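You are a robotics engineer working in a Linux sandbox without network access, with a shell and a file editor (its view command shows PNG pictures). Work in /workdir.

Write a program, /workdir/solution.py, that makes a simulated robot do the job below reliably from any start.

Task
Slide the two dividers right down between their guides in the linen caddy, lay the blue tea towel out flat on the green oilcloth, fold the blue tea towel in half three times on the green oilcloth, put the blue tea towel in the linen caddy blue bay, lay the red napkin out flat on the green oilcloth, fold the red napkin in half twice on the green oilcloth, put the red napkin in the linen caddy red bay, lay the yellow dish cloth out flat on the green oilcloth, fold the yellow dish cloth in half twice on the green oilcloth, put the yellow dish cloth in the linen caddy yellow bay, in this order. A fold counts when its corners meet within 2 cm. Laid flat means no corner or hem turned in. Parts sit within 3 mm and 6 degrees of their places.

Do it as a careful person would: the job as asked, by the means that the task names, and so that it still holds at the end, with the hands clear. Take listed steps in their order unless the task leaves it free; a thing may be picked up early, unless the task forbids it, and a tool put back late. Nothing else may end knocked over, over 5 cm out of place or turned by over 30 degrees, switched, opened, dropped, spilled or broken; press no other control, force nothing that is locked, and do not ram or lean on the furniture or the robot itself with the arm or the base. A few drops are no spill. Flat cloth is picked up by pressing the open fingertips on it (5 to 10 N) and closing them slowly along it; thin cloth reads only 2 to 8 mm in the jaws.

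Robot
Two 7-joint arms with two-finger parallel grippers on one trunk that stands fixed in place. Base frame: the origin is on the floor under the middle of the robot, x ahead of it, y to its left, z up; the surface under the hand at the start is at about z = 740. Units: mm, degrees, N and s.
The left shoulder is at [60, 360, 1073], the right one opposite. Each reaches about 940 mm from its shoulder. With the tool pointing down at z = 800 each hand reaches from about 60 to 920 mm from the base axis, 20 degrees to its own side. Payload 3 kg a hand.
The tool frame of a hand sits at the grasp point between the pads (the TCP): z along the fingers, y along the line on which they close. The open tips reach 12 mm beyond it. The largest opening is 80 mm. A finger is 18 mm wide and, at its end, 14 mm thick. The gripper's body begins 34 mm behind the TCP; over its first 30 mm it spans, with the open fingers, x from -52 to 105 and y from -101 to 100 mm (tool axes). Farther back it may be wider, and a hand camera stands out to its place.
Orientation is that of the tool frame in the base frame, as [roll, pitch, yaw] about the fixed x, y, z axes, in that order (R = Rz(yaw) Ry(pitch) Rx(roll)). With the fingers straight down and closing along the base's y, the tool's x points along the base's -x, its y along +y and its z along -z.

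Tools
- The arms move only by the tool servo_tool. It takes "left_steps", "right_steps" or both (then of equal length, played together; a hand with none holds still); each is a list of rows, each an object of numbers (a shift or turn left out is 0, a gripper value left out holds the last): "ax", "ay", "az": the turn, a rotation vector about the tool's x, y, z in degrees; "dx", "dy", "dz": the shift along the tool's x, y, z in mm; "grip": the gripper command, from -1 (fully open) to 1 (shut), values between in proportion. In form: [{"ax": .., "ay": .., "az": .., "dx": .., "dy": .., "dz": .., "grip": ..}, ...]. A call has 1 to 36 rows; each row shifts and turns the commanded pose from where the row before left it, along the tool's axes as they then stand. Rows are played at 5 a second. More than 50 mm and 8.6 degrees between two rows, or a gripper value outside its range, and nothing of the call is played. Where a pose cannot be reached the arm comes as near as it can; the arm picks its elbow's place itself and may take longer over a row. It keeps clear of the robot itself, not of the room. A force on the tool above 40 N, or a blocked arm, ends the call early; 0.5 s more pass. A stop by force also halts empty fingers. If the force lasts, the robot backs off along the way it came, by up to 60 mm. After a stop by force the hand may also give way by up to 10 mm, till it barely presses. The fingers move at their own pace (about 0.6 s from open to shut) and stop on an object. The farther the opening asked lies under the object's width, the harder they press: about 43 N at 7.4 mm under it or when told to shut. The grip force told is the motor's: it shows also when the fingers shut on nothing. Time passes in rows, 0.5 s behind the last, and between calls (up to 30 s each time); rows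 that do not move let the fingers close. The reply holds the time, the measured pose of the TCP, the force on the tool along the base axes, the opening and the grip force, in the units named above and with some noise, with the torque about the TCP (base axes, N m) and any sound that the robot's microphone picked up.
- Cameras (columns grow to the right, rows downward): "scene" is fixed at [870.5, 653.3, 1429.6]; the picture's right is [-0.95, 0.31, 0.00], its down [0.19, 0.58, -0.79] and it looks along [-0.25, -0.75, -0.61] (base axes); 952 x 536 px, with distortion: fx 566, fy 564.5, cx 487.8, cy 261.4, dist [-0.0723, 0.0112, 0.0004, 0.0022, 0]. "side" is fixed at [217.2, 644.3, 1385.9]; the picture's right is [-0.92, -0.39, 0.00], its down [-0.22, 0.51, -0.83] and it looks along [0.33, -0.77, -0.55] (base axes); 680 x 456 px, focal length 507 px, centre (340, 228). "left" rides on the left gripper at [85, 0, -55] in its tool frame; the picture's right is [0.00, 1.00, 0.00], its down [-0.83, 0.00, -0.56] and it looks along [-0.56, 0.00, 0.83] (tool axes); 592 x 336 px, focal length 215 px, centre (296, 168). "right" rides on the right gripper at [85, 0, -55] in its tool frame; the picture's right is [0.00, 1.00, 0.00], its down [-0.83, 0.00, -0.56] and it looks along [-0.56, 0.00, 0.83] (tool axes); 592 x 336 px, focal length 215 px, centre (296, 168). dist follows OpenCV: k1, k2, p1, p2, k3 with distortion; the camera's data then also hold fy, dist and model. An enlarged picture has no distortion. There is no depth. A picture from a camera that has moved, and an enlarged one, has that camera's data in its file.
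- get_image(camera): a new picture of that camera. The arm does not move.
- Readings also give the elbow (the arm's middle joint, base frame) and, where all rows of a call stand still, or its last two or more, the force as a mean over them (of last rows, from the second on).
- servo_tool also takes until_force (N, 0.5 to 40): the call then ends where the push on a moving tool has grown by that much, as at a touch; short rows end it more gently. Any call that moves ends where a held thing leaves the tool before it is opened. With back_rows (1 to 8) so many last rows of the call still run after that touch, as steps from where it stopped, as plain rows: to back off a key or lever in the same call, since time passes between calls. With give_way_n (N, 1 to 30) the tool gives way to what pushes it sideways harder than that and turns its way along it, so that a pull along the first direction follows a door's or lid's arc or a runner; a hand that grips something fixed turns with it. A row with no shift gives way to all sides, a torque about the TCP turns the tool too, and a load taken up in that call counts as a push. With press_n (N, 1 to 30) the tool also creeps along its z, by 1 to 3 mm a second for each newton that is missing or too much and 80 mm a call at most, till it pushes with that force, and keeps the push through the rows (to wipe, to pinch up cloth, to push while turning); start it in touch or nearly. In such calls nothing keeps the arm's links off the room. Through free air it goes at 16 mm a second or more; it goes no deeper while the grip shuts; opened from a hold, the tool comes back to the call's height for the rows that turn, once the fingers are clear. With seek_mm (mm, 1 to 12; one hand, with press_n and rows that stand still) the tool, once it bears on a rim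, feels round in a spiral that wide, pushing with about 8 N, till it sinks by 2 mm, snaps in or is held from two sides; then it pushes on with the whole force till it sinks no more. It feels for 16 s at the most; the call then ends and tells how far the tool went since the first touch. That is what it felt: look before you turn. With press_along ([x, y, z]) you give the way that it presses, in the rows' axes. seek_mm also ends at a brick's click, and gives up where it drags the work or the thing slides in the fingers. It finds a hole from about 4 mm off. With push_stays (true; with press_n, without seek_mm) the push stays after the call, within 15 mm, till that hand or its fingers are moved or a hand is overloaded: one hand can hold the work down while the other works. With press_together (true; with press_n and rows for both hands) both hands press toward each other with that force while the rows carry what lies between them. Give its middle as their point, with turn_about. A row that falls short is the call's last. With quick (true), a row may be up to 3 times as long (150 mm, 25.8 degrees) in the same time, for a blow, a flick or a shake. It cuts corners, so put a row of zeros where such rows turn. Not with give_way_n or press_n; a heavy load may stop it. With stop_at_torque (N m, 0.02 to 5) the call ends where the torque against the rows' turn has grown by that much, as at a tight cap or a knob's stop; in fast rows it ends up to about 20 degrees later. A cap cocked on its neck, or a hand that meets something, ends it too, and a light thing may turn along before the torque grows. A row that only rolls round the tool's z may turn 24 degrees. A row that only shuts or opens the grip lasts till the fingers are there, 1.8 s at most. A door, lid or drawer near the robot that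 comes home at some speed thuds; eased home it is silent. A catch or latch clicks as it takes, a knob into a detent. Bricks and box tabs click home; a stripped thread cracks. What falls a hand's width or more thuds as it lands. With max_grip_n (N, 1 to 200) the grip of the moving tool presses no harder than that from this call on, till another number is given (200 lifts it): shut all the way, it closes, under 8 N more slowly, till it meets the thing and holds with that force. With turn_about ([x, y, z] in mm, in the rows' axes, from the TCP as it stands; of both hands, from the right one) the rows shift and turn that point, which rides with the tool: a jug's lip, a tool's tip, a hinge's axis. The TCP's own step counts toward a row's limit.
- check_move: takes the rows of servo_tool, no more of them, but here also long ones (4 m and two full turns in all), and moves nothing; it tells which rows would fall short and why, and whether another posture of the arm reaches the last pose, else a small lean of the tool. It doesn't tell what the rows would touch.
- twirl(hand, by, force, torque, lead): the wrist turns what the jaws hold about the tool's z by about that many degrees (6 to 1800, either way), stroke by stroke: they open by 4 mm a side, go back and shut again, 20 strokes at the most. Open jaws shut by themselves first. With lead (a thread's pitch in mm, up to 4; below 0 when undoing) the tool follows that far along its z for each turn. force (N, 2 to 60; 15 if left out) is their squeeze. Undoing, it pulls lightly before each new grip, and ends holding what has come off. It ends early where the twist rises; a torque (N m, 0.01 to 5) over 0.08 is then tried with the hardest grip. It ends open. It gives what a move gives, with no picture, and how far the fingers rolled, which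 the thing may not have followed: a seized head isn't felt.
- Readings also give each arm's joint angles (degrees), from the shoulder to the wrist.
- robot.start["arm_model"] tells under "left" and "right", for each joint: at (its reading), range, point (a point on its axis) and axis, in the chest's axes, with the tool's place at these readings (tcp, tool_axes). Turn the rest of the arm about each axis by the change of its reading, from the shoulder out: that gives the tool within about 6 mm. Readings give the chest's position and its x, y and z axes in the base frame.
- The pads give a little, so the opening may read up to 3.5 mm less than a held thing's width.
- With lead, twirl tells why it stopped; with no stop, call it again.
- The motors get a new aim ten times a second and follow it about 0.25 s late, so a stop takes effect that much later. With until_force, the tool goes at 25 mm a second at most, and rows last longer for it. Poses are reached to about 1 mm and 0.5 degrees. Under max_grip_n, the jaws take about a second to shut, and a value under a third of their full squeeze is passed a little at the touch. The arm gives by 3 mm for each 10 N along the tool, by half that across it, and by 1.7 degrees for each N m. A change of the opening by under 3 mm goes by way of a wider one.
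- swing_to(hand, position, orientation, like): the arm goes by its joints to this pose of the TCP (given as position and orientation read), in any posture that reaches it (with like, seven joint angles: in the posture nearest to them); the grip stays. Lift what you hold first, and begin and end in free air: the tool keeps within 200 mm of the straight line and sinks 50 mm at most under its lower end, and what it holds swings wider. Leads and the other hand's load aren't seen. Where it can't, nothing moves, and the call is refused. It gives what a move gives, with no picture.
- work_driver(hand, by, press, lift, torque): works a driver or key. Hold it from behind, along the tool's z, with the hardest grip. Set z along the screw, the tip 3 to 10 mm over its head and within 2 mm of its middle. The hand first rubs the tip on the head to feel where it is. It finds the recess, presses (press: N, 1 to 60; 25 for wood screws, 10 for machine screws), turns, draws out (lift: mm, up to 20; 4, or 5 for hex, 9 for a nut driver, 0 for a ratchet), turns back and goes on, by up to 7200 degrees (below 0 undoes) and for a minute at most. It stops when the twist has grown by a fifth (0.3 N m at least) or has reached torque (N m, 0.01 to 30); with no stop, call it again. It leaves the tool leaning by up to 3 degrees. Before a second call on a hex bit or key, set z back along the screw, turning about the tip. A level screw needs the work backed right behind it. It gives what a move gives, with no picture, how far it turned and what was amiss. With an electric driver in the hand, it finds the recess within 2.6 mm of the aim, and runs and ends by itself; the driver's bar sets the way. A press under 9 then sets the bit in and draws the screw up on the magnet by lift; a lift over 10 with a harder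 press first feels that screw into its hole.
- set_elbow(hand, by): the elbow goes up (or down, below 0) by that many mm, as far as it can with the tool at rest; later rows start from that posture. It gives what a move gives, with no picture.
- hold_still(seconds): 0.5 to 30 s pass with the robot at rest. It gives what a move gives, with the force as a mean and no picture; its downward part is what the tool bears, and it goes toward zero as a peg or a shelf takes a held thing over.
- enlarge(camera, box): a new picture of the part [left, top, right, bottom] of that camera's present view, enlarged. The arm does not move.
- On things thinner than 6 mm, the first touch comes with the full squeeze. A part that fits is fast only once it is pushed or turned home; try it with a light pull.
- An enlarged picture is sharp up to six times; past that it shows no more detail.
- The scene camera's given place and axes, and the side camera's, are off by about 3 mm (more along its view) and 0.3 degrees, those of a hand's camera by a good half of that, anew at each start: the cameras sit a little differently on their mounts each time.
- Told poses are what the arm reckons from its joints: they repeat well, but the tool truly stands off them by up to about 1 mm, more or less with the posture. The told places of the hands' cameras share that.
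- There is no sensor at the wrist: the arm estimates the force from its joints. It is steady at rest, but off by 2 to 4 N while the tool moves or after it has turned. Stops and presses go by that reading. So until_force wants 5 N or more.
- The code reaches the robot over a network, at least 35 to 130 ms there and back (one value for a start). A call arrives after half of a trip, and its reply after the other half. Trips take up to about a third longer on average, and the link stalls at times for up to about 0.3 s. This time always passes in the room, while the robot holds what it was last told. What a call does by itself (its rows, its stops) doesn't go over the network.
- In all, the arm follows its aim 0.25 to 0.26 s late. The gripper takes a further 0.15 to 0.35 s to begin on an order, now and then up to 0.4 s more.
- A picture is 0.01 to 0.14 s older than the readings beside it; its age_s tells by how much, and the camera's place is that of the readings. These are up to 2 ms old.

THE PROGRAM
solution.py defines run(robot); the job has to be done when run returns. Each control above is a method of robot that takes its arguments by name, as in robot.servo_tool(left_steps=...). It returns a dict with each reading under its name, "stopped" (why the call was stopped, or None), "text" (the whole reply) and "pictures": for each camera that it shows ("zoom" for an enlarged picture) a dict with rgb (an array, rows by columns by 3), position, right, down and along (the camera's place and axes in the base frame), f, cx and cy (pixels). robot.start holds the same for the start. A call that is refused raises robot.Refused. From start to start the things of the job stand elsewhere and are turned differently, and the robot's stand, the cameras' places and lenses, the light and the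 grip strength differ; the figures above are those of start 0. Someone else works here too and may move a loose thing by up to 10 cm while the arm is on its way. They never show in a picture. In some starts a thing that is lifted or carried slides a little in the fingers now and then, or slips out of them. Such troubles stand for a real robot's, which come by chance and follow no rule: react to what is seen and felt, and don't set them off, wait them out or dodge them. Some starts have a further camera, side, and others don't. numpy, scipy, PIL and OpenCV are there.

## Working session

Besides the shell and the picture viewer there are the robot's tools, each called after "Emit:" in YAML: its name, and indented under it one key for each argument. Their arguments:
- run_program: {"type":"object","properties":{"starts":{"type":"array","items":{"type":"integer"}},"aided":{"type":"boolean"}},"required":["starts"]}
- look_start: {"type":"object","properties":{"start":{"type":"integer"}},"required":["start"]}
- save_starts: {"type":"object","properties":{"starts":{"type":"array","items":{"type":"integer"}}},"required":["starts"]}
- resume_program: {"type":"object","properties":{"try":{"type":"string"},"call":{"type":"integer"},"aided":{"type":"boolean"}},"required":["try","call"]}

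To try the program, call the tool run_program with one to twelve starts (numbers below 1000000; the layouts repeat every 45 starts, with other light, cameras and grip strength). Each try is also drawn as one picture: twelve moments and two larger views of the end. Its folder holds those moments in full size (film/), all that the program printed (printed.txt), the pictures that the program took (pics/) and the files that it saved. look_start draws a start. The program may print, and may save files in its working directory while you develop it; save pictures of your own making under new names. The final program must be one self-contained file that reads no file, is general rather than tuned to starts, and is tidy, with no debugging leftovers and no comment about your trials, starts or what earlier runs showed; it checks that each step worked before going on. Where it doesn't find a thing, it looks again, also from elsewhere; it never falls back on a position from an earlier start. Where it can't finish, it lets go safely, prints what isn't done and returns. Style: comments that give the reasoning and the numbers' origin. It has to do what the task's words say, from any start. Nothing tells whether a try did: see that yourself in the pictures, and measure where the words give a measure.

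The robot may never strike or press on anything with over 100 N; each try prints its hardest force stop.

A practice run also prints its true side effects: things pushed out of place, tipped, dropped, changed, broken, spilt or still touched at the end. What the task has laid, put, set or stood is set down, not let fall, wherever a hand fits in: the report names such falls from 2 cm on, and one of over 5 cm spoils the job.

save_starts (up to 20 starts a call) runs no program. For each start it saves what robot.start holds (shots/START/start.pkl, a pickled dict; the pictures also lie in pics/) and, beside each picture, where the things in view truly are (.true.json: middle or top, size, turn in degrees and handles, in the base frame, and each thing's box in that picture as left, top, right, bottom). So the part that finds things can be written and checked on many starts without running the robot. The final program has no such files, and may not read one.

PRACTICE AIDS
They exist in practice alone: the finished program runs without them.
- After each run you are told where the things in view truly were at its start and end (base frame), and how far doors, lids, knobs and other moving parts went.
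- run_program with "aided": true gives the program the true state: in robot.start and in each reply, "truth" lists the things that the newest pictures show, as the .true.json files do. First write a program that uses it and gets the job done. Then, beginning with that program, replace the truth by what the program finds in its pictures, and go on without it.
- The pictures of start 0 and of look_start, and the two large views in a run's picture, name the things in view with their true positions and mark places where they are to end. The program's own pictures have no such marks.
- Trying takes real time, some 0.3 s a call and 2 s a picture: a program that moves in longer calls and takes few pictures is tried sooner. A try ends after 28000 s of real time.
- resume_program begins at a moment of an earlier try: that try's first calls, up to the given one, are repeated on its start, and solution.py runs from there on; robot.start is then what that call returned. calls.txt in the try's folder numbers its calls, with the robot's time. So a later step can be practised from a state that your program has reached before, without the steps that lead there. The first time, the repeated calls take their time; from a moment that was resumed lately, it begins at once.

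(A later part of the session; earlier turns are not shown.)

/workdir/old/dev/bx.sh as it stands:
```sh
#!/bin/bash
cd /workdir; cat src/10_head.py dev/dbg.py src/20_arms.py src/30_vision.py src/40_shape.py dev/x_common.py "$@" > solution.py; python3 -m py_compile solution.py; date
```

```bash
cd /workdir; ls; cat dev/bx.sh; cat dev/e21.py; wc -l src/*.py solution.py
```

```text
__pycache__
dev
old
pics
runs
shots
solution.py
src
start0
view
#!/bin/bash
cd /workdir; cat src/10_head.py dev/dbg.py src/[2-8]*.py "$@" > solution.py; python3 -m py_compile solution.py; date
def main(robot):
    b=Bench(robot); sp=Spreader(b); D.truth=robot.start.get('truth'); b.find_oilcloth(); say('oil',b.middle,b.half,b.white)
    b.arms.move({'left':b.aside('left')}); b.find_bays(); Fitter(b).fit_both(); say('DONE dividers')
    for k,cloth in enumerate(CLOTHS+CLOTHS[:0:-1]):
        try:
            if D.t>TMAX: break
            if k>2: sp.rescue(cloth)
            put_away(b,cloth,ATT)
        except Exception as e:
            say('GIVEUP',e if isinstance(e,Trouble) else traceback.format_exc()); rec('giveup',name=cloth.colour,why=str(e),opt=D.opt); break
    b.withdraw()
TMAX=1130; D.cut=1250; ROUNDS=40; ATT=4
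def run(robot):
    try: main(robot)
    except Cut: say('CUT')
    except Exception: say(traceback.format_exc())
   116 src/10_head.py
   201 src/20_arms.py
   139 src/30_vision.py
   171 src/40_shape.py
   263 src/50_bench.py
   445 src/52_caddy.py
   244 src/55_pinch.py
   427 src/60_spread.py
   260 src/65_fold.py
    23 src/80_job.py
  2388 solution.py
  4677 total
```

Emit:
run_program:
  starts: [90,91,93,94,95,97,99,103,108,109,117,119]
  aided: true

```text
start 90: the program ran to its end; ended at 1251 s after 775 calls; force stops 1, the hardest at 40 N; side effects: none; picture: runs/070_start90/film.png
truly, at the start (base frame, mm): divider middle [848.0, -209.0, 769.0], turned 127.0 degrees; divider middle [888.0, -179.0, 769.0], turned 127.0 degrees; blue tea towel middle [556.0, -70.0, 759.0], its own corners [[541.0, -189.0, 742.0], [501.0, -84.0, 741.0], [529.0, 46.0, 741.0], [687.0, -107.0, 746.0]], 26% lying open; green oilcloth top [571.0, -90.0, 740.0], turned 90.0 degrees; linen caddy blue bay top [476.0, -445.0, 746.0], turned 90.0 degrees; red napkin middle [502.0, 258.0, 763.0], its own corners [[526.0, 204.0, 741.0], [572.0, 306.0, 763.0], [511.0, 393.0, 741.0], [426.0, 203.0, 741.0]], 31% lying open; linen caddy red bay top [814.0, -445.0, 746.0], turned 90.0 degrees; yellow dish cloth middle [747.0, 242.0, 756.0], its own corners [[845.0, 228.0, 749.0], [793.0, 272.0, 741.0], [667.0, 241.0, 741.0], [727.0, 133.0, 741.0]], 26% lying open; linen caddy yellow bay top [636.0, -445.0, 746.0], turned 90.0 degrees; linen caddy middle [654.0, -445.0, 762.0], turned -90.0 degrees; green baguette pizza middle [566.0, 461.0, 761.0], turned 88.0 degrees; serving board middle [566.0, 495.0, 746.0], turned 90.0 degrees
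truly, at the end (base frame, mm): divider middle [552.0, -445.0, 769.0], turned 90.0 degrees; divider middle [720.0, -446.0, 769.0], turned 90.0 degrees; blue tea towel middle [478.0, -436.0, 757.0], its own corners [[522.0, -527.0, 760.0], [535.0, -527.0, 754.0], [525.0, -494.0, 767.0], [487.0, -501.0, 764.0]], 17% lying open; green oilcloth top [571.0, -90.0, 740.0], turned 90.0 degrees; linen caddy blue bay top [476.0, -445.0, 746.0], turned 90.0 degrees; red napkin middle [823.0, -436.0, 757.0], its own corners [[741.0, -372.0, 759.0], [754.0, -372.0, 752.0], [804.0, -363.0, 758.0], [755.0, -377.0, 759.0]], 23% lying open; linen caddy red bay top [814.0, -445.0, 746.0], turned 90.0 degrees; yellow dish cloth middle [578.0, -104.0, 742.0], its own corners [[706.0, 24.0, 745.0], [453.0, 23.0, 741.0], [453.0, -230.0, 741.0], [702.0, -224.0, 744.0]], 98% lying open; linen caddy yellow bay top [636.0, -445.0, 746.0], turned 90.0 degrees; linen caddy middle [654.0, -445.0, 762.0], turned -90.0 degrees; divider stand middle [845.0, -211.0, 750.0], turned 129.0 degrees
truly, parts that move: pizza box inner wall turns from 90 (shut) to 0 (open) degrees: -0 at the start, -0 to -0 on the way, -0 at the end; pizza box wall top turns from 90 (shut) to 0 (open) degrees: -0 at the start, -0 to -0 on the way, -0 at the end; pizza box front wall turns from 90 (shut) to 0 (open) degrees: -0 at the start, -0 to -0 on the way, -0 at the end; pizza box right front ear turns from 90 (shut) to 0 (open) degrees: -0 at the start, -0 to -0 on the way, -0 at the end

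start 91: the program ran to its end; ended at 1251 s after 834 calls; force stops 5, the hardest at 40 N; side effects: red napkin on the floor; picture: runs/070_start91/film.png
truly, at the start (base frame, mm): divider middle [740.0, -96.0, 769.0], turned 77.0 degrees; divider middle [789.0, -107.0, 769.0], turned 77.0 degrees; blue tea towel middle [516.0, -36.0, 760.0], its own corners [[488.0, -154.0, 744.0], [455.0, -51.0, 741.0], [514.0, 72.0, 741.0], [659.0, -30.0, 743.0]], 26% lying open; green oilcloth top [521.0, -40.0, 740.0], turned 90.0 degrees; linen caddy blue bay top [426.0, -395.0, 746.0], turned 90.0 degrees; red napkin middle [456.0, 312.0, 760.0], its own corners [[453.0, 243.0, 741.0], [533.0, 317.0, 744.0], [490.0, 445.0, 748.0], [356.0, 273.0, 741.0]], 29% lying open; linen caddy red bay top [764.0, -395.0, 746.0], turned 90.0 degrees; yellow dish cloth middle [699.0, 274.0, 757.0], its own corners [[794.0, 269.0, 749.0], [731.0, 305.0, 741.0], [692.0, 256.0, 784.0], [683.0, 179.0, 741.0]], 24% lying open; linen caddy yellow bay top [586.0, -395.0, 746.0], turned 90.0 degrees; divider stand middle [765.0, -102.0, 750.0], turned 77.0 degrees; linen caddy middle [604.0, -395.0, 762.0], turned -90.0 degrees; green baguette pizza middle [516.0, 511.0, 761.0], turned 88.0 degrees; serving board middle [516.0, 545.0, 746.0], turned 90.0 degrees; red baguette pizza middle [516.0, 579.0, 761.0], turned 93.0 degrees
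truly, at the end (base frame, mm): divider middle [502.0, -395.0, 769.0], turned 90.0 degrees; divider middle [671.0, -394.0, 769.0], turned 90.0 degrees; blue tea towel middle [425.0, -411.0, 756.0], its own corners [[478.0, -468.0, 760.0], [468.0, -465.0, 758.0], [460.0, -480.0, 758.0], [486.0, -488.0, 763.0]], 15% lying open; green oilcloth top [521.0, -40.0, 740.0], turned 90.0 degrees; linen caddy blue bay top [426.0, -395.0, 746.0], turned 90.0 degrees; red napkin middle [284.0, -95.0, 17.0], its own corners [[274.0, 69.0, 1.0], [162.0, -33.0, 48.0], [267.0, -265.0, 7.0], [354.0, -145.0, 15.0]], 46% lying open; linen caddy red bay top [764.0, -395.0, 746.0], turned 90.0 degrees; yellow dish cloth middle [705.0, 303.0, 754.0], its own corners [[794.0, 271.0, 749.0], [740.0, 321.0, 741.0], [698.0, 290.0, 776.0], [670.0, 219.0, 741.0]], 23% lying open; linen caddy yellow bay top [586.0, -395.0, 746.0], turned 90.0 degrees; linen caddy middle [604.0, -395.0, 762.0], turned -90.0 degrees; divider stand middle [763.0, -101.0, 750.0], turned 78.0 degrees
truly, parts that move: pizza box inner wall turns from 90 (shut) to 0 (open) degrees: -0 at the start, -0 to -0 on the way, -0 at the end; pizza box wall top turns from 90 (shut) to 0 (open) degrees: -0 at the start, -0 to -0 on the way, -0 at the end; pizza box front wall turns from 90 (shut) to 0 (open) degrees: -0 at the start, -0 to -0 on the way, -0 at the end

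start 93: the program ran to its end; ended at 1175 s after 744 calls; force stops 0; side effects: none; picture: runs/070_start93/film.png
truly, at the start (base frame, mm): divider middle [853.0, -146.0, 769.0], turned 83.0 degrees; divider middle [902.0, -152.0, 769.0], turned 83.0 degrees; blue tea towel middle [644.0, -101.0, 758.0], its own corners [[604.0, -214.0, 742.0], [602.0, -99.0, 741.0], [692.0, -20.0, 741.0], [787.0, -167.0, 742.0]], 27% lying open; green oilcloth top [571.0, -90.0, 740.0], turned 90.0 degrees; linen caddy blue bay top [476.0, -445.0, 746.0], turned 90.0 degrees; red napkin middle [509.0, 199.0, 759.0], its own corners [[517.0, 115.0, 741.0], [598.0, 196.0, 768.0], [541.0, 328.0, 752.0], [432.0, 155.0, 741.0]], 28% lying open; linen caddy red bay top [814.0, -445.0, 746.0], turned 90.0 degrees; yellow dish cloth middle [739.0, 265.0, 754.0], its own corners [[854.0, 272.0, 753.0], [804.0, 287.0, 741.0], [624.0, 312.0, 741.0], [703.0, 159.0, 742.0]], 37% lying open; linen caddy yellow bay top [636.0, -445.0, 746.0], turned 90.0 degrees; linen caddy middle [654.0, -445.0, 762.0], turned -90.0 degrees; green baguette pizza middle [566.0, 461.0, 761.0], turned 88.0 degrees
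truly, at the end (base frame, mm): divider middle [552.0, -445.0, 769.0], turned 90.0 degrees; divider middle [721.0, -444.0, 769.0], turned 90.0 degrees; blue tea towel middle [478.0, -458.0, 754.0], its own corners [[530.0, -522.0, 755.0], [518.0, -524.0, 754.0], [519.0, -533.0, 754.0], [535.0, -534.0, 748.0]], 14% lying open; green oilcloth top [571.0, -90.0, 740.0], turned 90.0 degrees; linen caddy blue bay top [476.0, -445.0, 746.0], turned 90.0 degrees; red napkin middle [797.0, -440.0, 751.0], its own corners [[803.0, -376.0, 752.0], [784.0, -383.0, 778.0], [724.0, -371.0, 764.0], [738.0, -386.0, 747.0]], 24% lying open; linen caddy red bay top [814.0, -445.0, 746.0], turned 90.0 degrees; yellow dish cloth middle [629.0, -440.0, 750.0], its own corners [[568.0, -383.0, 757.0], [579.0, -380.0, 759.0], [568.0, -382.0, 747.0], [567.0, -380.0, 748.0]], 27% lying open; linen caddy yellow bay top [636.0, -445.0, 746.0], turned 90.0 degrees; linen caddy middle [654.0, -445.0, 762.0], turned -90.0 degrees; divider stand middle [846.0, -142.0, 750.0], turned 83.0 degrees
truly, parts that move: pizza box inner wall turns from 90 (shut) to 0 (open) degrees: -0 at the start, -0 to -0 on the way, -0 at the end; pizza box wall top turns from 90 (shut) to 0 (open) degrees: -0 at the start, -0 to -0 on the way, -0 at the end

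start 94: the program ran to its end; ended at 1246 s after 754 calls; force stops 9, the hardest at 40 N; side effects: none; picture: runs/070_start94/film.png
truly, at the start (base frame, mm): divider middle [743.0, -165.0, 769.0], turned 114.0 degrees; divider middle [789.0, -145.0, 769.0], turned 114.0 degrees; blue tea towel middle [569.0, -84.0, 761.0], its own corners [[561.0, -205.0, 741.0], [514.0, -83.0, 741.0], [604.0, 4.0, 741.0], [689.0, -117.0, 742.0]], 23% lying open; green oilcloth top [521.0, -140.0, 740.0], turned 90.0 degrees; linen caddy blue bay top [426.0, -495.0, 746.0], turned 90.0 degrees; red napkin middle [435.0, 176.0, 759.0], its own corners [[459.0, 105.0, 741.0], [505.0, 221.0, 761.0], [427.0, 322.0, 741.0], [324.0, 135.0, 741.0]], 35% lying open; linen caddy red bay top [764.0, -495.0, 746.0], turned 90.0 degrees; yellow dish cloth middle [651.0, 212.0, 754.0], its own corners [[757.0, 233.0, 749.0], [696.0, 262.0, 741.0], [529.0, 198.0, 741.0], [681.0, 102.0, 742.0]], 37% lying open; linen caddy yellow bay top [586.0, -495.0, 746.0], turned 90.0 degrees; linen caddy middle [604.0, -495.0, 762.0], turned -90.0 degrees; green baguette pizza middle [516.0, 411.0, 761.0], turned 88.0 degrees
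truly, at the end (base frame, mm): divider middle [502.0, -495.0, 769.0], turned 90.0 degrees; divider middle [670.0, -494.0, 769.0], turned 90.0 degrees; blue tea towel middle [422.0, -508.0, 756.0], its own corners [[458.0, -587.0, 771.0], [474.0, -588.0, 771.0], [484.0, -563.0, 748.0], [469.0, -561.0, 751.0]], 15% lying open; green oilcloth top [521.0, -140.0, 740.0], turned 90.0 degrees; linen caddy blue bay top [426.0, -495.0, 746.0], turned 90.0 degrees; red napkin middle [769.0, -492.0, 751.0], its own corners [[708.0, -422.0, 747.0], [718.0, -432.0, 775.0], [712.0, -432.0, 773.0], [708.0, -420.0, 748.0]], 24% lying open; linen caddy red bay top [764.0, -495.0, 746.0], turned 90.0 degrees; yellow dish cloth middle [573.0, -487.0, 752.0], its own corners [[516.0, -440.0, 772.0], [513.0, -443.0, 769.0], [510.0, -433.0, 762.0], [508.0, -434.0, 747.0]], 26% lying open; linen caddy yellow bay top [586.0, -495.0, 746.0], turned 90.0 degrees; linen caddy middle [604.0, -495.0, 762.0], turned -90.0 degrees; divider stand middle [768.0, -154.0, 750.0], turned 114.0 degrees
truly, parts that move: pizza box inner wall turns from 90 (shut) to 0 (open) degrees: -0 at the start, -0 to -0 on the way, -0 at the end

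start 95: the program ran to its end; ended at 603 s after 348 calls; force stops 18, the hardest at 40 N; side effects: none; picture: runs/070_start95/film.png
truly, at the start (base frame, mm): divider middle [773.0, -162.0, 769.0], turned 78.0 degrees; divider middle [822.0, -172.0, 769.0], turned 78.0 degrees; blue tea towel middle [561.0, -103.0, 760.0], its own corners [[574.0, -227.0, 741.0], [502.0, -130.0, 741.0], [575.0, -14.0, 744.0], [609.0, -113.0, 772.0]], 25% lying open; green oilcloth top [521.0, -140.0, 740.0], turned 90.0 degrees; linen caddy blue bay top [426.0, -495.0, 746.0], turned 90.0 degrees; red napkin middle [439.0, 174.0, 757.0], its own corners [[445.0, 111.0, 741.0], [516.0, 203.0, 767.0], [466.0, 299.0, 741.0], [353.0, 126.0, 741.0]], 31% lying open; linen caddy red bay top [764.0, -495.0, 746.0], turned 90.0 degrees; yellow dish cloth middle [704.0, 177.0, 757.0], its own corners [[808.0, 184.0, 760.0], [748.0, 206.0, 743.0], [706.0, 157.0, 781.0], [686.0, 58.0, 753.0]], 26% lying open; linen caddy yellow bay top [586.0, -495.0, 746.0], turned 90.0 degrees; linen caddy middle [604.0, -495.0, 762.0], turned -90.0 degrees; green baguette pizza middle [516.0, 411.0, 761.0], turned 88.0 degrees; divider stand middle [798.0, -167.0, 750.0], turned 78.0 degrees
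truly, at the end (base frame, mm): divider middle [502.0, -494.0, 769.0], turned 90.0 degrees; divider middle [671.0, -494.0, 769.0], turned 90.0 degrees; blue tea towel middle [407.0, -138.0, 741.0], its own corners [[536.0, 65.0, 746.0], [531.0, -339.0, 741.0], [293.0, -346.0, 715.0], [293.0, 48.0, 716.0]], 81% lying open; green oilcloth top [521.0, -140.0, 740.0], turned 90.0 degrees; linen caddy blue bay top [426.0, -495.0, 746.0], turned 90.0 degrees; red napkin middle [439.0, 174.0, 757.0], its own corners [[445.0, 111.0, 741.0], [516.0, 203.0, 767.0], [466.0, 299.0, 741.0], [353.0, 126.0, 741.0]], 31% lying open; linen caddy red bay top [764.0, -495.0, 746.0], turned 90.0 degrees; yellow dish cloth middle [710.0, 217.0, 755.0], its own corners [[808.0, 183.0, 753.0], [758.0, 221.0, 743.0], [702.0, 205.0, 782.0], [669.0, 114.0, 744.0]], 26% lying open; linen caddy yellow bay top [586.0, -495.0, 746.0], turned 90.0 degrees; linen caddy middle [604.0, -495.0, 762.0], turned -90.0 degrees; divider stand middle [798.0, -167.0, 750.0], turned 80.0 degrees

start 97: the program ran to its end; ended at 667 s after 407 calls; force stops 17, the hardest at 40 N; side effects: none; picture: runs/070_start97/film.png
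truly, at the start (base frame, mm): divider middle [754.0, -278.0, 769.0], turned 95.0 degrees; divider middle [803.0, -273.0, 769.0], turned 95.0 degrees; blue tea towel middle [555.0, -158.0, 759.0], its own corners [[504.0, -269.0, 742.0], [502.0, -147.0, 741.0], [591.0, -59.0, 741.0], [684.0, -224.0, 743.0]], 27% lying open; green oilcloth top [521.0, -140.0, 740.0], turned 90.0 degrees; linen caddy blue bay top [426.0, -495.0, 746.0], turned 90.0 degrees; red napkin middle [439.0, 152.0, 757.0], its own corners [[453.0, 68.0, 741.0], [496.0, 188.0, 764.0], [456.0, 297.0, 753.0], [383.0, 146.0, 741.0]], 37% lying open; linen caddy red bay top [764.0, -495.0, 746.0], turned 90.0 degrees; yellow dish cloth middle [690.0, 189.0, 755.0], its own corners [[800.0, 207.0, 742.0], [734.0, 235.0, 741.0], [589.0, 221.0, 741.0], [705.0, 71.0, 742.0]], 38% lying open; linen caddy yellow bay top [586.0, -495.0, 746.0], turned 90.0 degrees; linen caddy middle [604.0, -495.0, 762.0], turned -90.0 degrees; green baguette pizza middle [516.0, 411.0, 761.0], turned 88.0 degrees; divider stand middle [779.0, -275.0, 750.0], turned 95.0 degrees; serving board middle [516.0, 445.0, 746.0], turned 90.0 degrees; red baguette pizza middle [516.0, 479.0, 761.0], turned 93.0 degrees
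truly, at the end (base frame, mm): divider middle [503.0, -494.0, 769.0], turned 90.0 degrees; divider middle [670.0, -494.0, 769.0], turned 90.0 degrees; blue tea towel middle [389.0, -142.0, 732.0], its own corners [[515.0, 72.0, 743.0], [532.0, -342.0, 741.0], [306.0, -353.0, 684.0], [295.0, 39.0, 674.0]], 79% lying open; green oilcloth top [521.0, -140.0, 740.0], turned 90.0 degrees; linen caddy blue bay top [426.0, -495.0, 746.0], turned 90.0 degrees; red napkin middle [441.0, 195.0, 753.0], its own corners [[449.0, 104.0, 741.0], [525.0, 212.0, 759.0], [473.0, 334.0, 741.0], [387.0, 208.0, 741.0]], 39% lying open; linen caddy red bay top [764.0, -495.0, 746.0], turned 90.0 degrees; yellow dish cloth middle [690.0, 211.0, 755.0], its own corners [[800.0, 204.0, 744.0], [734.0, 241.0, 741.0], [577.0, 226.0, 741.0], [705.0, 116.0, 742.0]], 35% lying open; linen caddy yellow bay top [586.0, -495.0, 746.0], turned 90.0 degrees; linen caddy middle [604.0, -495.0, 762.0], turned -90.0 degrees; divider stand middle [779.0, -275.0, 750.0], turned 96.0 degrees
truly, parts that move: pizza box inner wall turns from 90 (shut) to 0 (open) degrees: -0 at the start, -0 to -0 on the way, -0 at the end

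start 99: the program ran to its end; ended at 1017 s after 602 calls; force stops 19, the hardest at 40 N; side effects: none; picture: runs/070_start99/film.png
truly, at the start (base frame, mm): divider middle [699.0, -87.0, 769.0], turned 103.0 degrees; divider middle [748.0, -76.0, 769.0], turned 103.0 degrees; blue tea towel middle [489.0, -73.0, 759.0], its own corners [[477.0, -210.0, 745.0], [439.0, -93.0, 741.0], [520.0, 7.0, 741.0], [627.0, -60.0, 743.0]], 29% lying open; green oilcloth top [471.0, -90.0, 740.0], turned 90.0 degrees; linen caddy blue bay top [376.0, -445.0, 746.0], turned 90.0 degrees; red napkin middle [377.0, 263.0, 755.0], its own corners [[400.0, 200.0, 741.0], [473.0, 283.0, 765.0], [408.0, 399.0, 741.0], [295.0, 246.0, 741.0]], 36% lying open; linen caddy red bay top [714.0, -445.0, 746.0], turned 90.0 degrees; yellow dish cloth middle [666.0, 287.0, 755.0], its own corners [[764.0, 316.0, 745.0], [707.0, 322.0, 742.0], [661.0, 270.0, 775.0], [684.0, 181.0, 742.0]], 28% lying open; linen caddy yellow bay top [536.0, -445.0, 746.0], turned 90.0 degrees; linen caddy middle [554.0, -445.0, 762.0], turned -90.0 degrees; divider stand middle [724.0, -81.0, 750.0], turned 103.0 degrees; green baguette pizza middle [466.0, 461.0, 761.0], turned 88.0 degrees
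truly, at the end (base frame, mm): divider middle [453.0, -445.0, 769.0], turned 90.0 degrees; divider middle [620.0, -445.0, 769.0], turned 90.0 degrees; blue tea towel middle [340.0, -11.0, 744.0], its own corners [[242.0, -149.0, 732.0], [243.0, -146.0, 736.0], [255.0, 139.0, 745.0], [255.0, 139.0, 743.0]], 45% lying open; green oilcloth top [471.0, -90.0, 740.0], turned 90.0 degrees; linen caddy blue bay top [376.0, -445.0, 746.0], turned 90.0 degrees; red napkin middle [377.0, 263.0, 755.0], its own corners [[400.0, 200.0, 741.0], [473.0, 283.0, 765.0], [408.0, 399.0, 741.0], [295.0, 246.0, 741.0]], 36% lying open; linen caddy red bay top [714.0, -445.0, 746.0], turned 90.0 degrees; yellow dish cloth middle [666.0, 287.0, 755.0], its own corners [[764.0, 316.0, 745.0], [707.0, 322.0, 742.0], [661.0, 270.0, 775.0], [684.0, 181.0, 742.0]], 28% lying open; linen caddy yellow bay top [536.0, -445.0, 746.0], turned 90.0 degrees; linen caddy middle [554.0, -445.0, 762.0], turned -90.0 degrees; divider stand middle [722.0, -82.0, 750.0], turned 104.0 degrees

start 103: the program ran to its end; ended at 1251 s after 783 calls; force stops 4, the hardest at 40 N; side effects: yellow cloth is still touched; picture: runs/070_start103/film.png
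truly, at the start (base frame, mm): divider middle [835.0, -134.0, 769.0], turned 124.0 degrees; divider middle [876.0, -106.0, 769.0], turned 124.0 degrees; blue tea towel middle [589.0, -53.0, 760.0], its own corners [[556.0, -169.0, 749.0], [537.0, -52.0, 741.0], [592.0, 57.0, 741.0], [714.0, -97.0, 741.0]], 24% lying open; green oilcloth top [571.0, -40.0, 740.0], turned 90.0 degrees; linen caddy blue bay top [476.0, -395.0, 746.0], turned 90.0 degrees; red napkin middle [487.0, 274.0, 756.0], its own corners [[493.0, 250.0, 741.0], [565.0, 301.0, 765.0], [496.0, 413.0, 741.0], [383.0, 241.0, 743.0]], 33% lying open; linen caddy red bay top [814.0, -395.0, 746.0], turned 90.0 degrees; yellow dish cloth middle [754.0, 322.0, 752.0], its own corners [[857.0, 346.0, 748.0], [797.0, 359.0, 741.0], [709.0, 242.0, 741.0], [768.0, 218.0, 742.0]], 33% lying open; linen caddy yellow bay top [636.0, -395.0, 746.0], turned 90.0 degrees; green baguette pizza middle [566.0, 511.0, 761.0], turned 88.0 degrees; linen caddy middle [654.0, -395.0, 762.0], turned -90.0 degrees; serving board middle [566.0, 545.0, 746.0], turned 90.0 degrees; red baguette pizza middle [566.0, 579.0, 761.0], turned 93.0 degrees
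truly, at the end (base frame, mm): divider middle [551.0, -395.0, 769.0], turned 90.0 degrees; divider middle [720.0, -395.0, 769.0], turned 90.0 degrees; blue tea towel middle [472.0, -419.0, 757.0], its own corners [[524.0, -484.0, 772.0], [536.0, -488.0, 770.0], [535.0, -472.0, 767.0], [518.0, -473.0, 762.0]], 15% lying open; green oilcloth top [571.0, -40.0, 740.0], turned 90.0 degrees; linen caddy blue bay top [476.0, -395.0, 746.0], turned 90.0 degrees; red napkin middle [801.0, -389.0, 752.0], its own corners [[737.0, -322.0, 747.0], [764.0, -321.0, 771.0], [758.0, -315.0, 774.0], [734.0, -319.0, 747.0]], 23% lying open; linen caddy red bay top [814.0, -395.0, 746.0], turned 90.0 degrees; yellow dish cloth middle [485.0, -33.0, 756.0], its own corners [[597.0, -25.0, 741.0], [481.0, -155.0, 782.0], [539.0, -45.0, 741.0], [498.0, 68.0, 743.0]], 38% lying open; linen caddy yellow bay top [636.0, -395.0, 746.0], turned 90.0 degrees; linen caddy middle [654.0, -395.0, 762.0], turned -90.0 degrees; divider stand middle [831.0, -133.0, 750.0], turned 125.0 degrees
truly, parts that move: pizza box inner wall turns from 90 (shut) to 0 (open) degrees: -0 at the start, -0 to -0 on the way, -0 at the end; pizza box wall top turns from 90 (shut) to 0 (open) degrees: -0 at the start, -0 to -0 on the way, -0 at the end; pizza box front wall turns from 90 (shut) to 0 (open) degrees: -0 at the start, -0 to -0 on the way, -0 at the end

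start 108: the program ran to its end; ended at 604 s after 367 calls; force stops 16, the hardest at 40 N; side effects: none; picture: runs/070_start108/film.png
truly, at the start (base frame, mm): divider middle [790.0, -209.0, 769.0], turned 109.0 degrees; divider middle [837.0, -192.0, 769.0], turned 109.0 degrees; blue tea towel middle [558.0, -111.0, 761.0], its own corners [[556.0, -229.0, 741.0], [511.0, -116.0, 741.0], [598.0, -30.0, 741.0], [635.0, -138.0, 744.0]], 25% lying open; green oilcloth top [521.0, -90.0, 740.0], turned 90.0 degrees; linen caddy blue bay top [426.0, -445.0, 746.0], turned 90.0 degrees; red napkin middle [446.0, 200.0, 756.0], its own corners [[467.0, 144.0, 741.0], [534.0, 221.0, 761.0], [441.0, 349.0, 741.0], [328.0, 179.0, 741.0]], 38% lying open; linen caddy red bay top [764.0, -445.0, 746.0], turned 90.0 degrees; yellow dish cloth middle [703.0, 219.0, 751.0], its own corners [[820.0, 209.0, 745.0], [760.0, 244.0, 741.0], [632.0, 171.0, 741.0], [693.0, 112.0, 742.0]], 37% lying open; linen caddy yellow bay top [586.0, -445.0, 746.0], turned 90.0 degrees; linen caddy middle [604.0, -445.0, 762.0], turned -90.0 degrees; green baguette pizza middle [516.0, 461.0, 761.0], turned 88.0 degrees; divider stand middle [814.0, -200.0, 750.0], turned 109.0 degrees; serving board middle [516.0, 495.0, 746.0], turned 90.0 degrees
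truly, at the end (base frame, mm): divider middle [502.0, -452.0, 769.0], turned 91.0 degrees; divider middle [670.0, -449.0, 769.0], turned 91.0 degrees; blue tea towel middle [500.0, -96.0, 742.0], its own corners [[357.0, -302.0, 741.0], [359.0, 107.0, 754.0], [621.0, 107.0, 741.0], [593.0, -299.0, 741.0]], 90% lying open; green oilcloth top [521.0, -90.0, 740.0], turned 90.0 degrees; linen caddy blue bay top [425.0, -454.0, 746.0], turned 91.0 degrees; red napkin middle [443.0, 234.0, 753.0], its own corners [[465.0, 192.0, 741.0], [555.0, 238.0, 765.0], [415.0, 392.0, 741.0], [331.0, 176.0, 741.0]], 41% lying open; linen caddy red bay top [763.0, -447.0, 746.0], turned 91.0 degrees; yellow dish cloth middle [702.0, 238.0, 752.0], its own corners [[817.0, 206.0, 747.0], [763.0, 247.0, 741.0], [623.0, 200.0, 741.0], [691.0, 158.0, 742.0]], 34% lying open; linen caddy yellow bay top [585.0, -451.0, 746.0], turned 91.0 degrees; linen caddy middle [603.0, -450.0, 762.0], turned -89.0 degrees; divider stand middle [818.0, -200.0, 750.0], turned 112.0 degrees
truly, parts that move: pizza box inner wall turns from 90 (shut) to 0 (open) degrees: -0 at the start, -0 to -0 on the way, -0 at the end

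start 109: the program ran to its end; ended at 1252 s after 763 calls; force stops 9, the hardest at 40 N; side effects: yellow cloth is still touched; picture: runs/070_start109/film.png
truly, at the start (base frame, mm): divider middle [684.0, -87.0, 769.0], turned 99.0 degrees; divider middle [734.0, -79.0, 769.0], turned 99.0 degrees; blue tea towel middle [523.0, -88.0, 759.0], its own corners [[474.0, -194.0, 748.0], [471.0, -88.0, 741.0], [552.0, 15.0, 741.0], [643.0, -144.0, 742.0]], 25% lying open; green oilcloth top [471.0, -90.0, 740.0], turned 90.0 degrees; linen caddy blue bay top [376.0, -445.0, 746.0], turned 90.0 degrees; red napkin middle [401.0, 230.0, 757.0], its own corners [[410.0, 134.0, 741.0], [483.0, 245.0, 763.0], [446.0, 299.0, 746.0], [313.0, 168.0, 741.0]], 30% lying open; linen caddy red bay top [714.0, -445.0, 746.0], turned 90.0 degrees; yellow dish cloth middle [655.0, 229.0, 753.0], its own corners [[741.0, 278.0, 749.0], [691.0, 281.0, 742.0], [563.0, 177.0, 741.0], [698.0, 125.0, 742.0]], 32% lying open; linen caddy yellow bay top [536.0, -445.0, 746.0], turned 90.0 degrees; linen caddy middle [554.0, -445.0, 762.0], turned -90.0 degrees; divider stand middle [709.0, -83.0, 750.0], turned 99.0 degrees; green baguette pizza middle [466.0, 461.0, 761.0], turned 88.0 degrees; serving board middle [466.0, 495.0, 746.0], turned 90.0 degrees
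truly, at the end (base frame, mm): divider middle [452.0, -444.0, 769.0], turned 90.0 degrees; divider middle [620.0, -445.0, 769.0], turned 90.0 degrees; blue tea towel middle [371.0, -455.0, 754.0], its own corners [[407.0, -519.0, 757.0], [434.0, -507.0, 757.0], [418.0, -538.0, 771.0], [395.0, -538.0, 769.0]], 16% lying open; green oilcloth top [471.0, -90.0, 740.0], turned 90.0 degrees; linen caddy blue bay top [376.0, -445.0, 746.0], turned 90.0 degrees; red napkin middle [715.0, -443.0, 751.0], its own corners [[654.0, -372.0, 748.0], [656.0, -373.0, 747.0], [647.0, -380.0, 747.0], [633.0, -384.0, 757.0]], 25% lying open; linen caddy red bay top [714.0, -445.0, 746.0], turned 90.0 degrees; yellow dish cloth middle [446.0, -93.0, 741.0], its own corners [[322.0, 35.0, 751.0], [318.0, -219.0, 741.0], [571.0, -226.0, 747.0], [577.0, 30.0, 740.0]], 100% lying open; linen caddy yellow bay top [536.0, -445.0, 746.0], turned 90.0 degrees; divider stand middle [710.0, -83.0, 750.0], turned 99.0 degrees; linen caddy middle [554.0, -445.0, 762.0], turned -90.0 degrees
truly, parts that move: pizza box inner wall turns from 90 (shut) to 0 (open) degrees: -0 at the start, -0 to -0 on the way, -0 at the end

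start 117: the program ran to its end; ended at 1250 s after 747 calls; force stops 15, the hardest at 40 N; side effects: none; picture: runs/070_start117/film.png
truly, at the start (base frame, mm): divider middle [797.0, -247.0, 769.0], turned 68.0 degrees; divider middle [844.0, -265.0, 769.0], turned 68.0 degrees; blue tea towel middle [515.0, -111.0, 761.0], its own corners [[477.0, -211.0, 747.0], [477.0, -111.0, 741.0], [505.0, -13.0, 741.0], [603.0, -208.0, 743.0]], 22% lying open; green oilcloth top [521.0, -140.0, 740.0], turned 90.0 degrees; linen caddy blue bay top [426.0, -495.0, 746.0], turned 90.0 degrees; red napkin middle [450.0, 225.0, 757.0], its own corners [[459.0, 177.0, 741.0], [540.0, 241.0, 756.0], [474.0, 364.0, 741.0], [346.0, 191.0, 741.0]], 34% lying open; linen caddy red bay top [764.0, -495.0, 746.0], turned 90.0 degrees; yellow dish cloth middle [719.0, 204.0, 755.0], its own corners [[819.0, 237.0, 752.0], [763.0, 243.0, 741.0], [719.0, 162.0, 767.0], [717.0, 86.0, 747.0]], 28% lying open; linen caddy yellow bay top [586.0, -495.0, 746.0], turned 90.0 degrees; linen caddy middle [604.0, -495.0, 762.0], turned -90.0 degrees; green baguette pizza middle [516.0, 411.0, 761.0], turned 88.0 degrees; divider stand middle [820.0, -256.0, 750.0], turned 68.0 degrees
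truly, at the end (base frame, mm): divider middle [503.0, -495.0, 769.0], turned 90.0 degrees; divider middle [669.0, -495.0, 769.0], turned 90.0 degrees; blue tea towel middle [433.0, -507.0, 756.0], its own corners [[460.0, -557.0, 761.0], [458.0, -568.0, 755.0], [451.0, -581.0, 769.0], [478.0, -565.0, 773.0]], 14% lying open; green oilcloth top [521.0, -140.0, 740.0], turned 90.0 degrees; linen caddy blue bay top [426.0, -495.0, 746.0], turned 90.0 degrees; red napkin middle [524.0, -149.0, 742.0], its own corners [[633.0, -306.0, 744.0], [621.0, -11.0, 741.0], [392.0, 9.0, 741.0], [370.0, -281.0, 747.0]], 91% lying open; linen caddy red bay top [764.0, -495.0, 746.0], turned 90.0 degrees; yellow dish cloth middle [708.0, 202.0, 754.0], its own corners [[818.0, 239.0, 748.0], [763.0, 243.0, 741.0], [684.0, 148.0, 762.0], [660.0, 84.0, 743.0]], 31% lying open; linen caddy yellow bay top [586.0, -495.0, 746.0], turned 90.0 degrees; linen caddy middle [604.0, -495.0, 762.0], turned -90.0 degrees; divider stand middle [822.0, -257.0, 750.0], turned 70.0 degrees
truly, parts that move: pizza box inner wall turns from 90 (shut) to 0 (open) degrees: -0 at the start, -0 to -0 on the way, -0 at the end; pizza box wall top turns from 90 (shut) to 0 (open) degrees: -0 at the start, -0 to -0 on the way, -0 at the end; pizza box left front ear turns from 90 (shut) to 0 (open) degrees: -0 at the start, -0 to -0 on the way, -0 at the end

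start 119: the program ran to its end; ended at 1252 s after 733 calls; force stops 4, the hardest at 40 N; side effects: red napkin is still touched; picture: runs/070_start119/film.png
truly, at the start (base frame, mm): divider middle [785.0, -145.0, 769.0], turned 73.0 degrees; divider middle [833.0, -160.0, 769.0], turned 73.0 degrees; blue tea towel middle [555.0, -49.0, 762.0], its own corners [[526.0, -179.0, 745.0], [508.0, -65.0, 741.0], [589.0, 26.0, 741.0], [626.0, -114.0, 752.0]], 26% lying open; green oilcloth top [521.0, -40.0, 740.0], turned 90.0 degrees; linen caddy blue bay top [426.0, -395.0, 746.0], turned 90.0 degrees; red napkin middle [455.0, 229.0, 756.0], its own corners [[463.0, 180.0, 741.0], [545.0, 257.0, 764.0], [454.0, 359.0, 741.0], [348.0, 197.0, 741.0]], 32% lying open; linen caddy red bay top [764.0, -395.0, 746.0], turned 90.0 degrees; yellow dish cloth middle [705.0, 264.0, 754.0], its own corners [[817.0, 304.0, 746.0], [759.0, 303.0, 741.0], [567.0, 241.0, 741.0], [720.0, 151.0, 742.0]], 41% lying open; linen caddy yellow bay top [586.0, -395.0, 746.0], turned 90.0 degrees; linen caddy middle [604.0, -395.0, 762.0], turned -90.0 degrees; divider stand middle [809.0, -152.0, 750.0], turned 73.0 degrees; green baguette pizza middle [516.0, 511.0, 761.0], turned 88.0 degrees
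truly, at the end (base frame, mm): divider middle [503.0, -401.0, 769.0], turned 89.0 degrees; divider middle [671.0, -403.0, 769.0], turned 89.0 degrees; blue tea towel middle [432.0, -412.0, 754.0], its own corners [[457.0, -491.0, 757.0], [471.0, -475.0, 763.0], [489.0, -489.0, 756.0], [478.0, -484.0, 755.0]], 14% lying open; green oilcloth top [521.0, -40.0, 740.0], turned 90.0 degrees; linen caddy blue bay top [427.0, -399.0, 746.0], turned 89.0 degrees; red napkin middle [527.0, -49.0, 743.0], its own corners [[388.0, -185.0, 760.0], [412.0, 99.0, 741.0], [589.0, 95.0, 740.0], [589.0, -194.0, 740.0]], 78% lying open; linen caddy red bay top [765.0, -405.0, 746.0], turned 89.0 degrees; yellow dish cloth middle [703.0, 293.0, 754.0], its own corners [[816.0, 302.0, 746.0], [760.0, 305.0, 741.0], [565.0, 275.0, 741.0], [713.0, 217.0, 742.0]], 34% lying open; linen caddy yellow bay top [587.0, -402.0, 746.0], turned 89.0 degrees; divider stand middle [820.0, -156.0, 750.0], turned 73.0 degrees; linen caddy middle [605.0, -402.0, 762.0], turned -91.0 degrees; green baguette pizza middle [516.0, 511.0, 761.0], turned 88.0 degrees
truly, parts that move: pizza box inner wall turns from 90 (shut) to 0 (open) degrees: -0 at the start, -0 to -0 on the way, -0 at the end
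```

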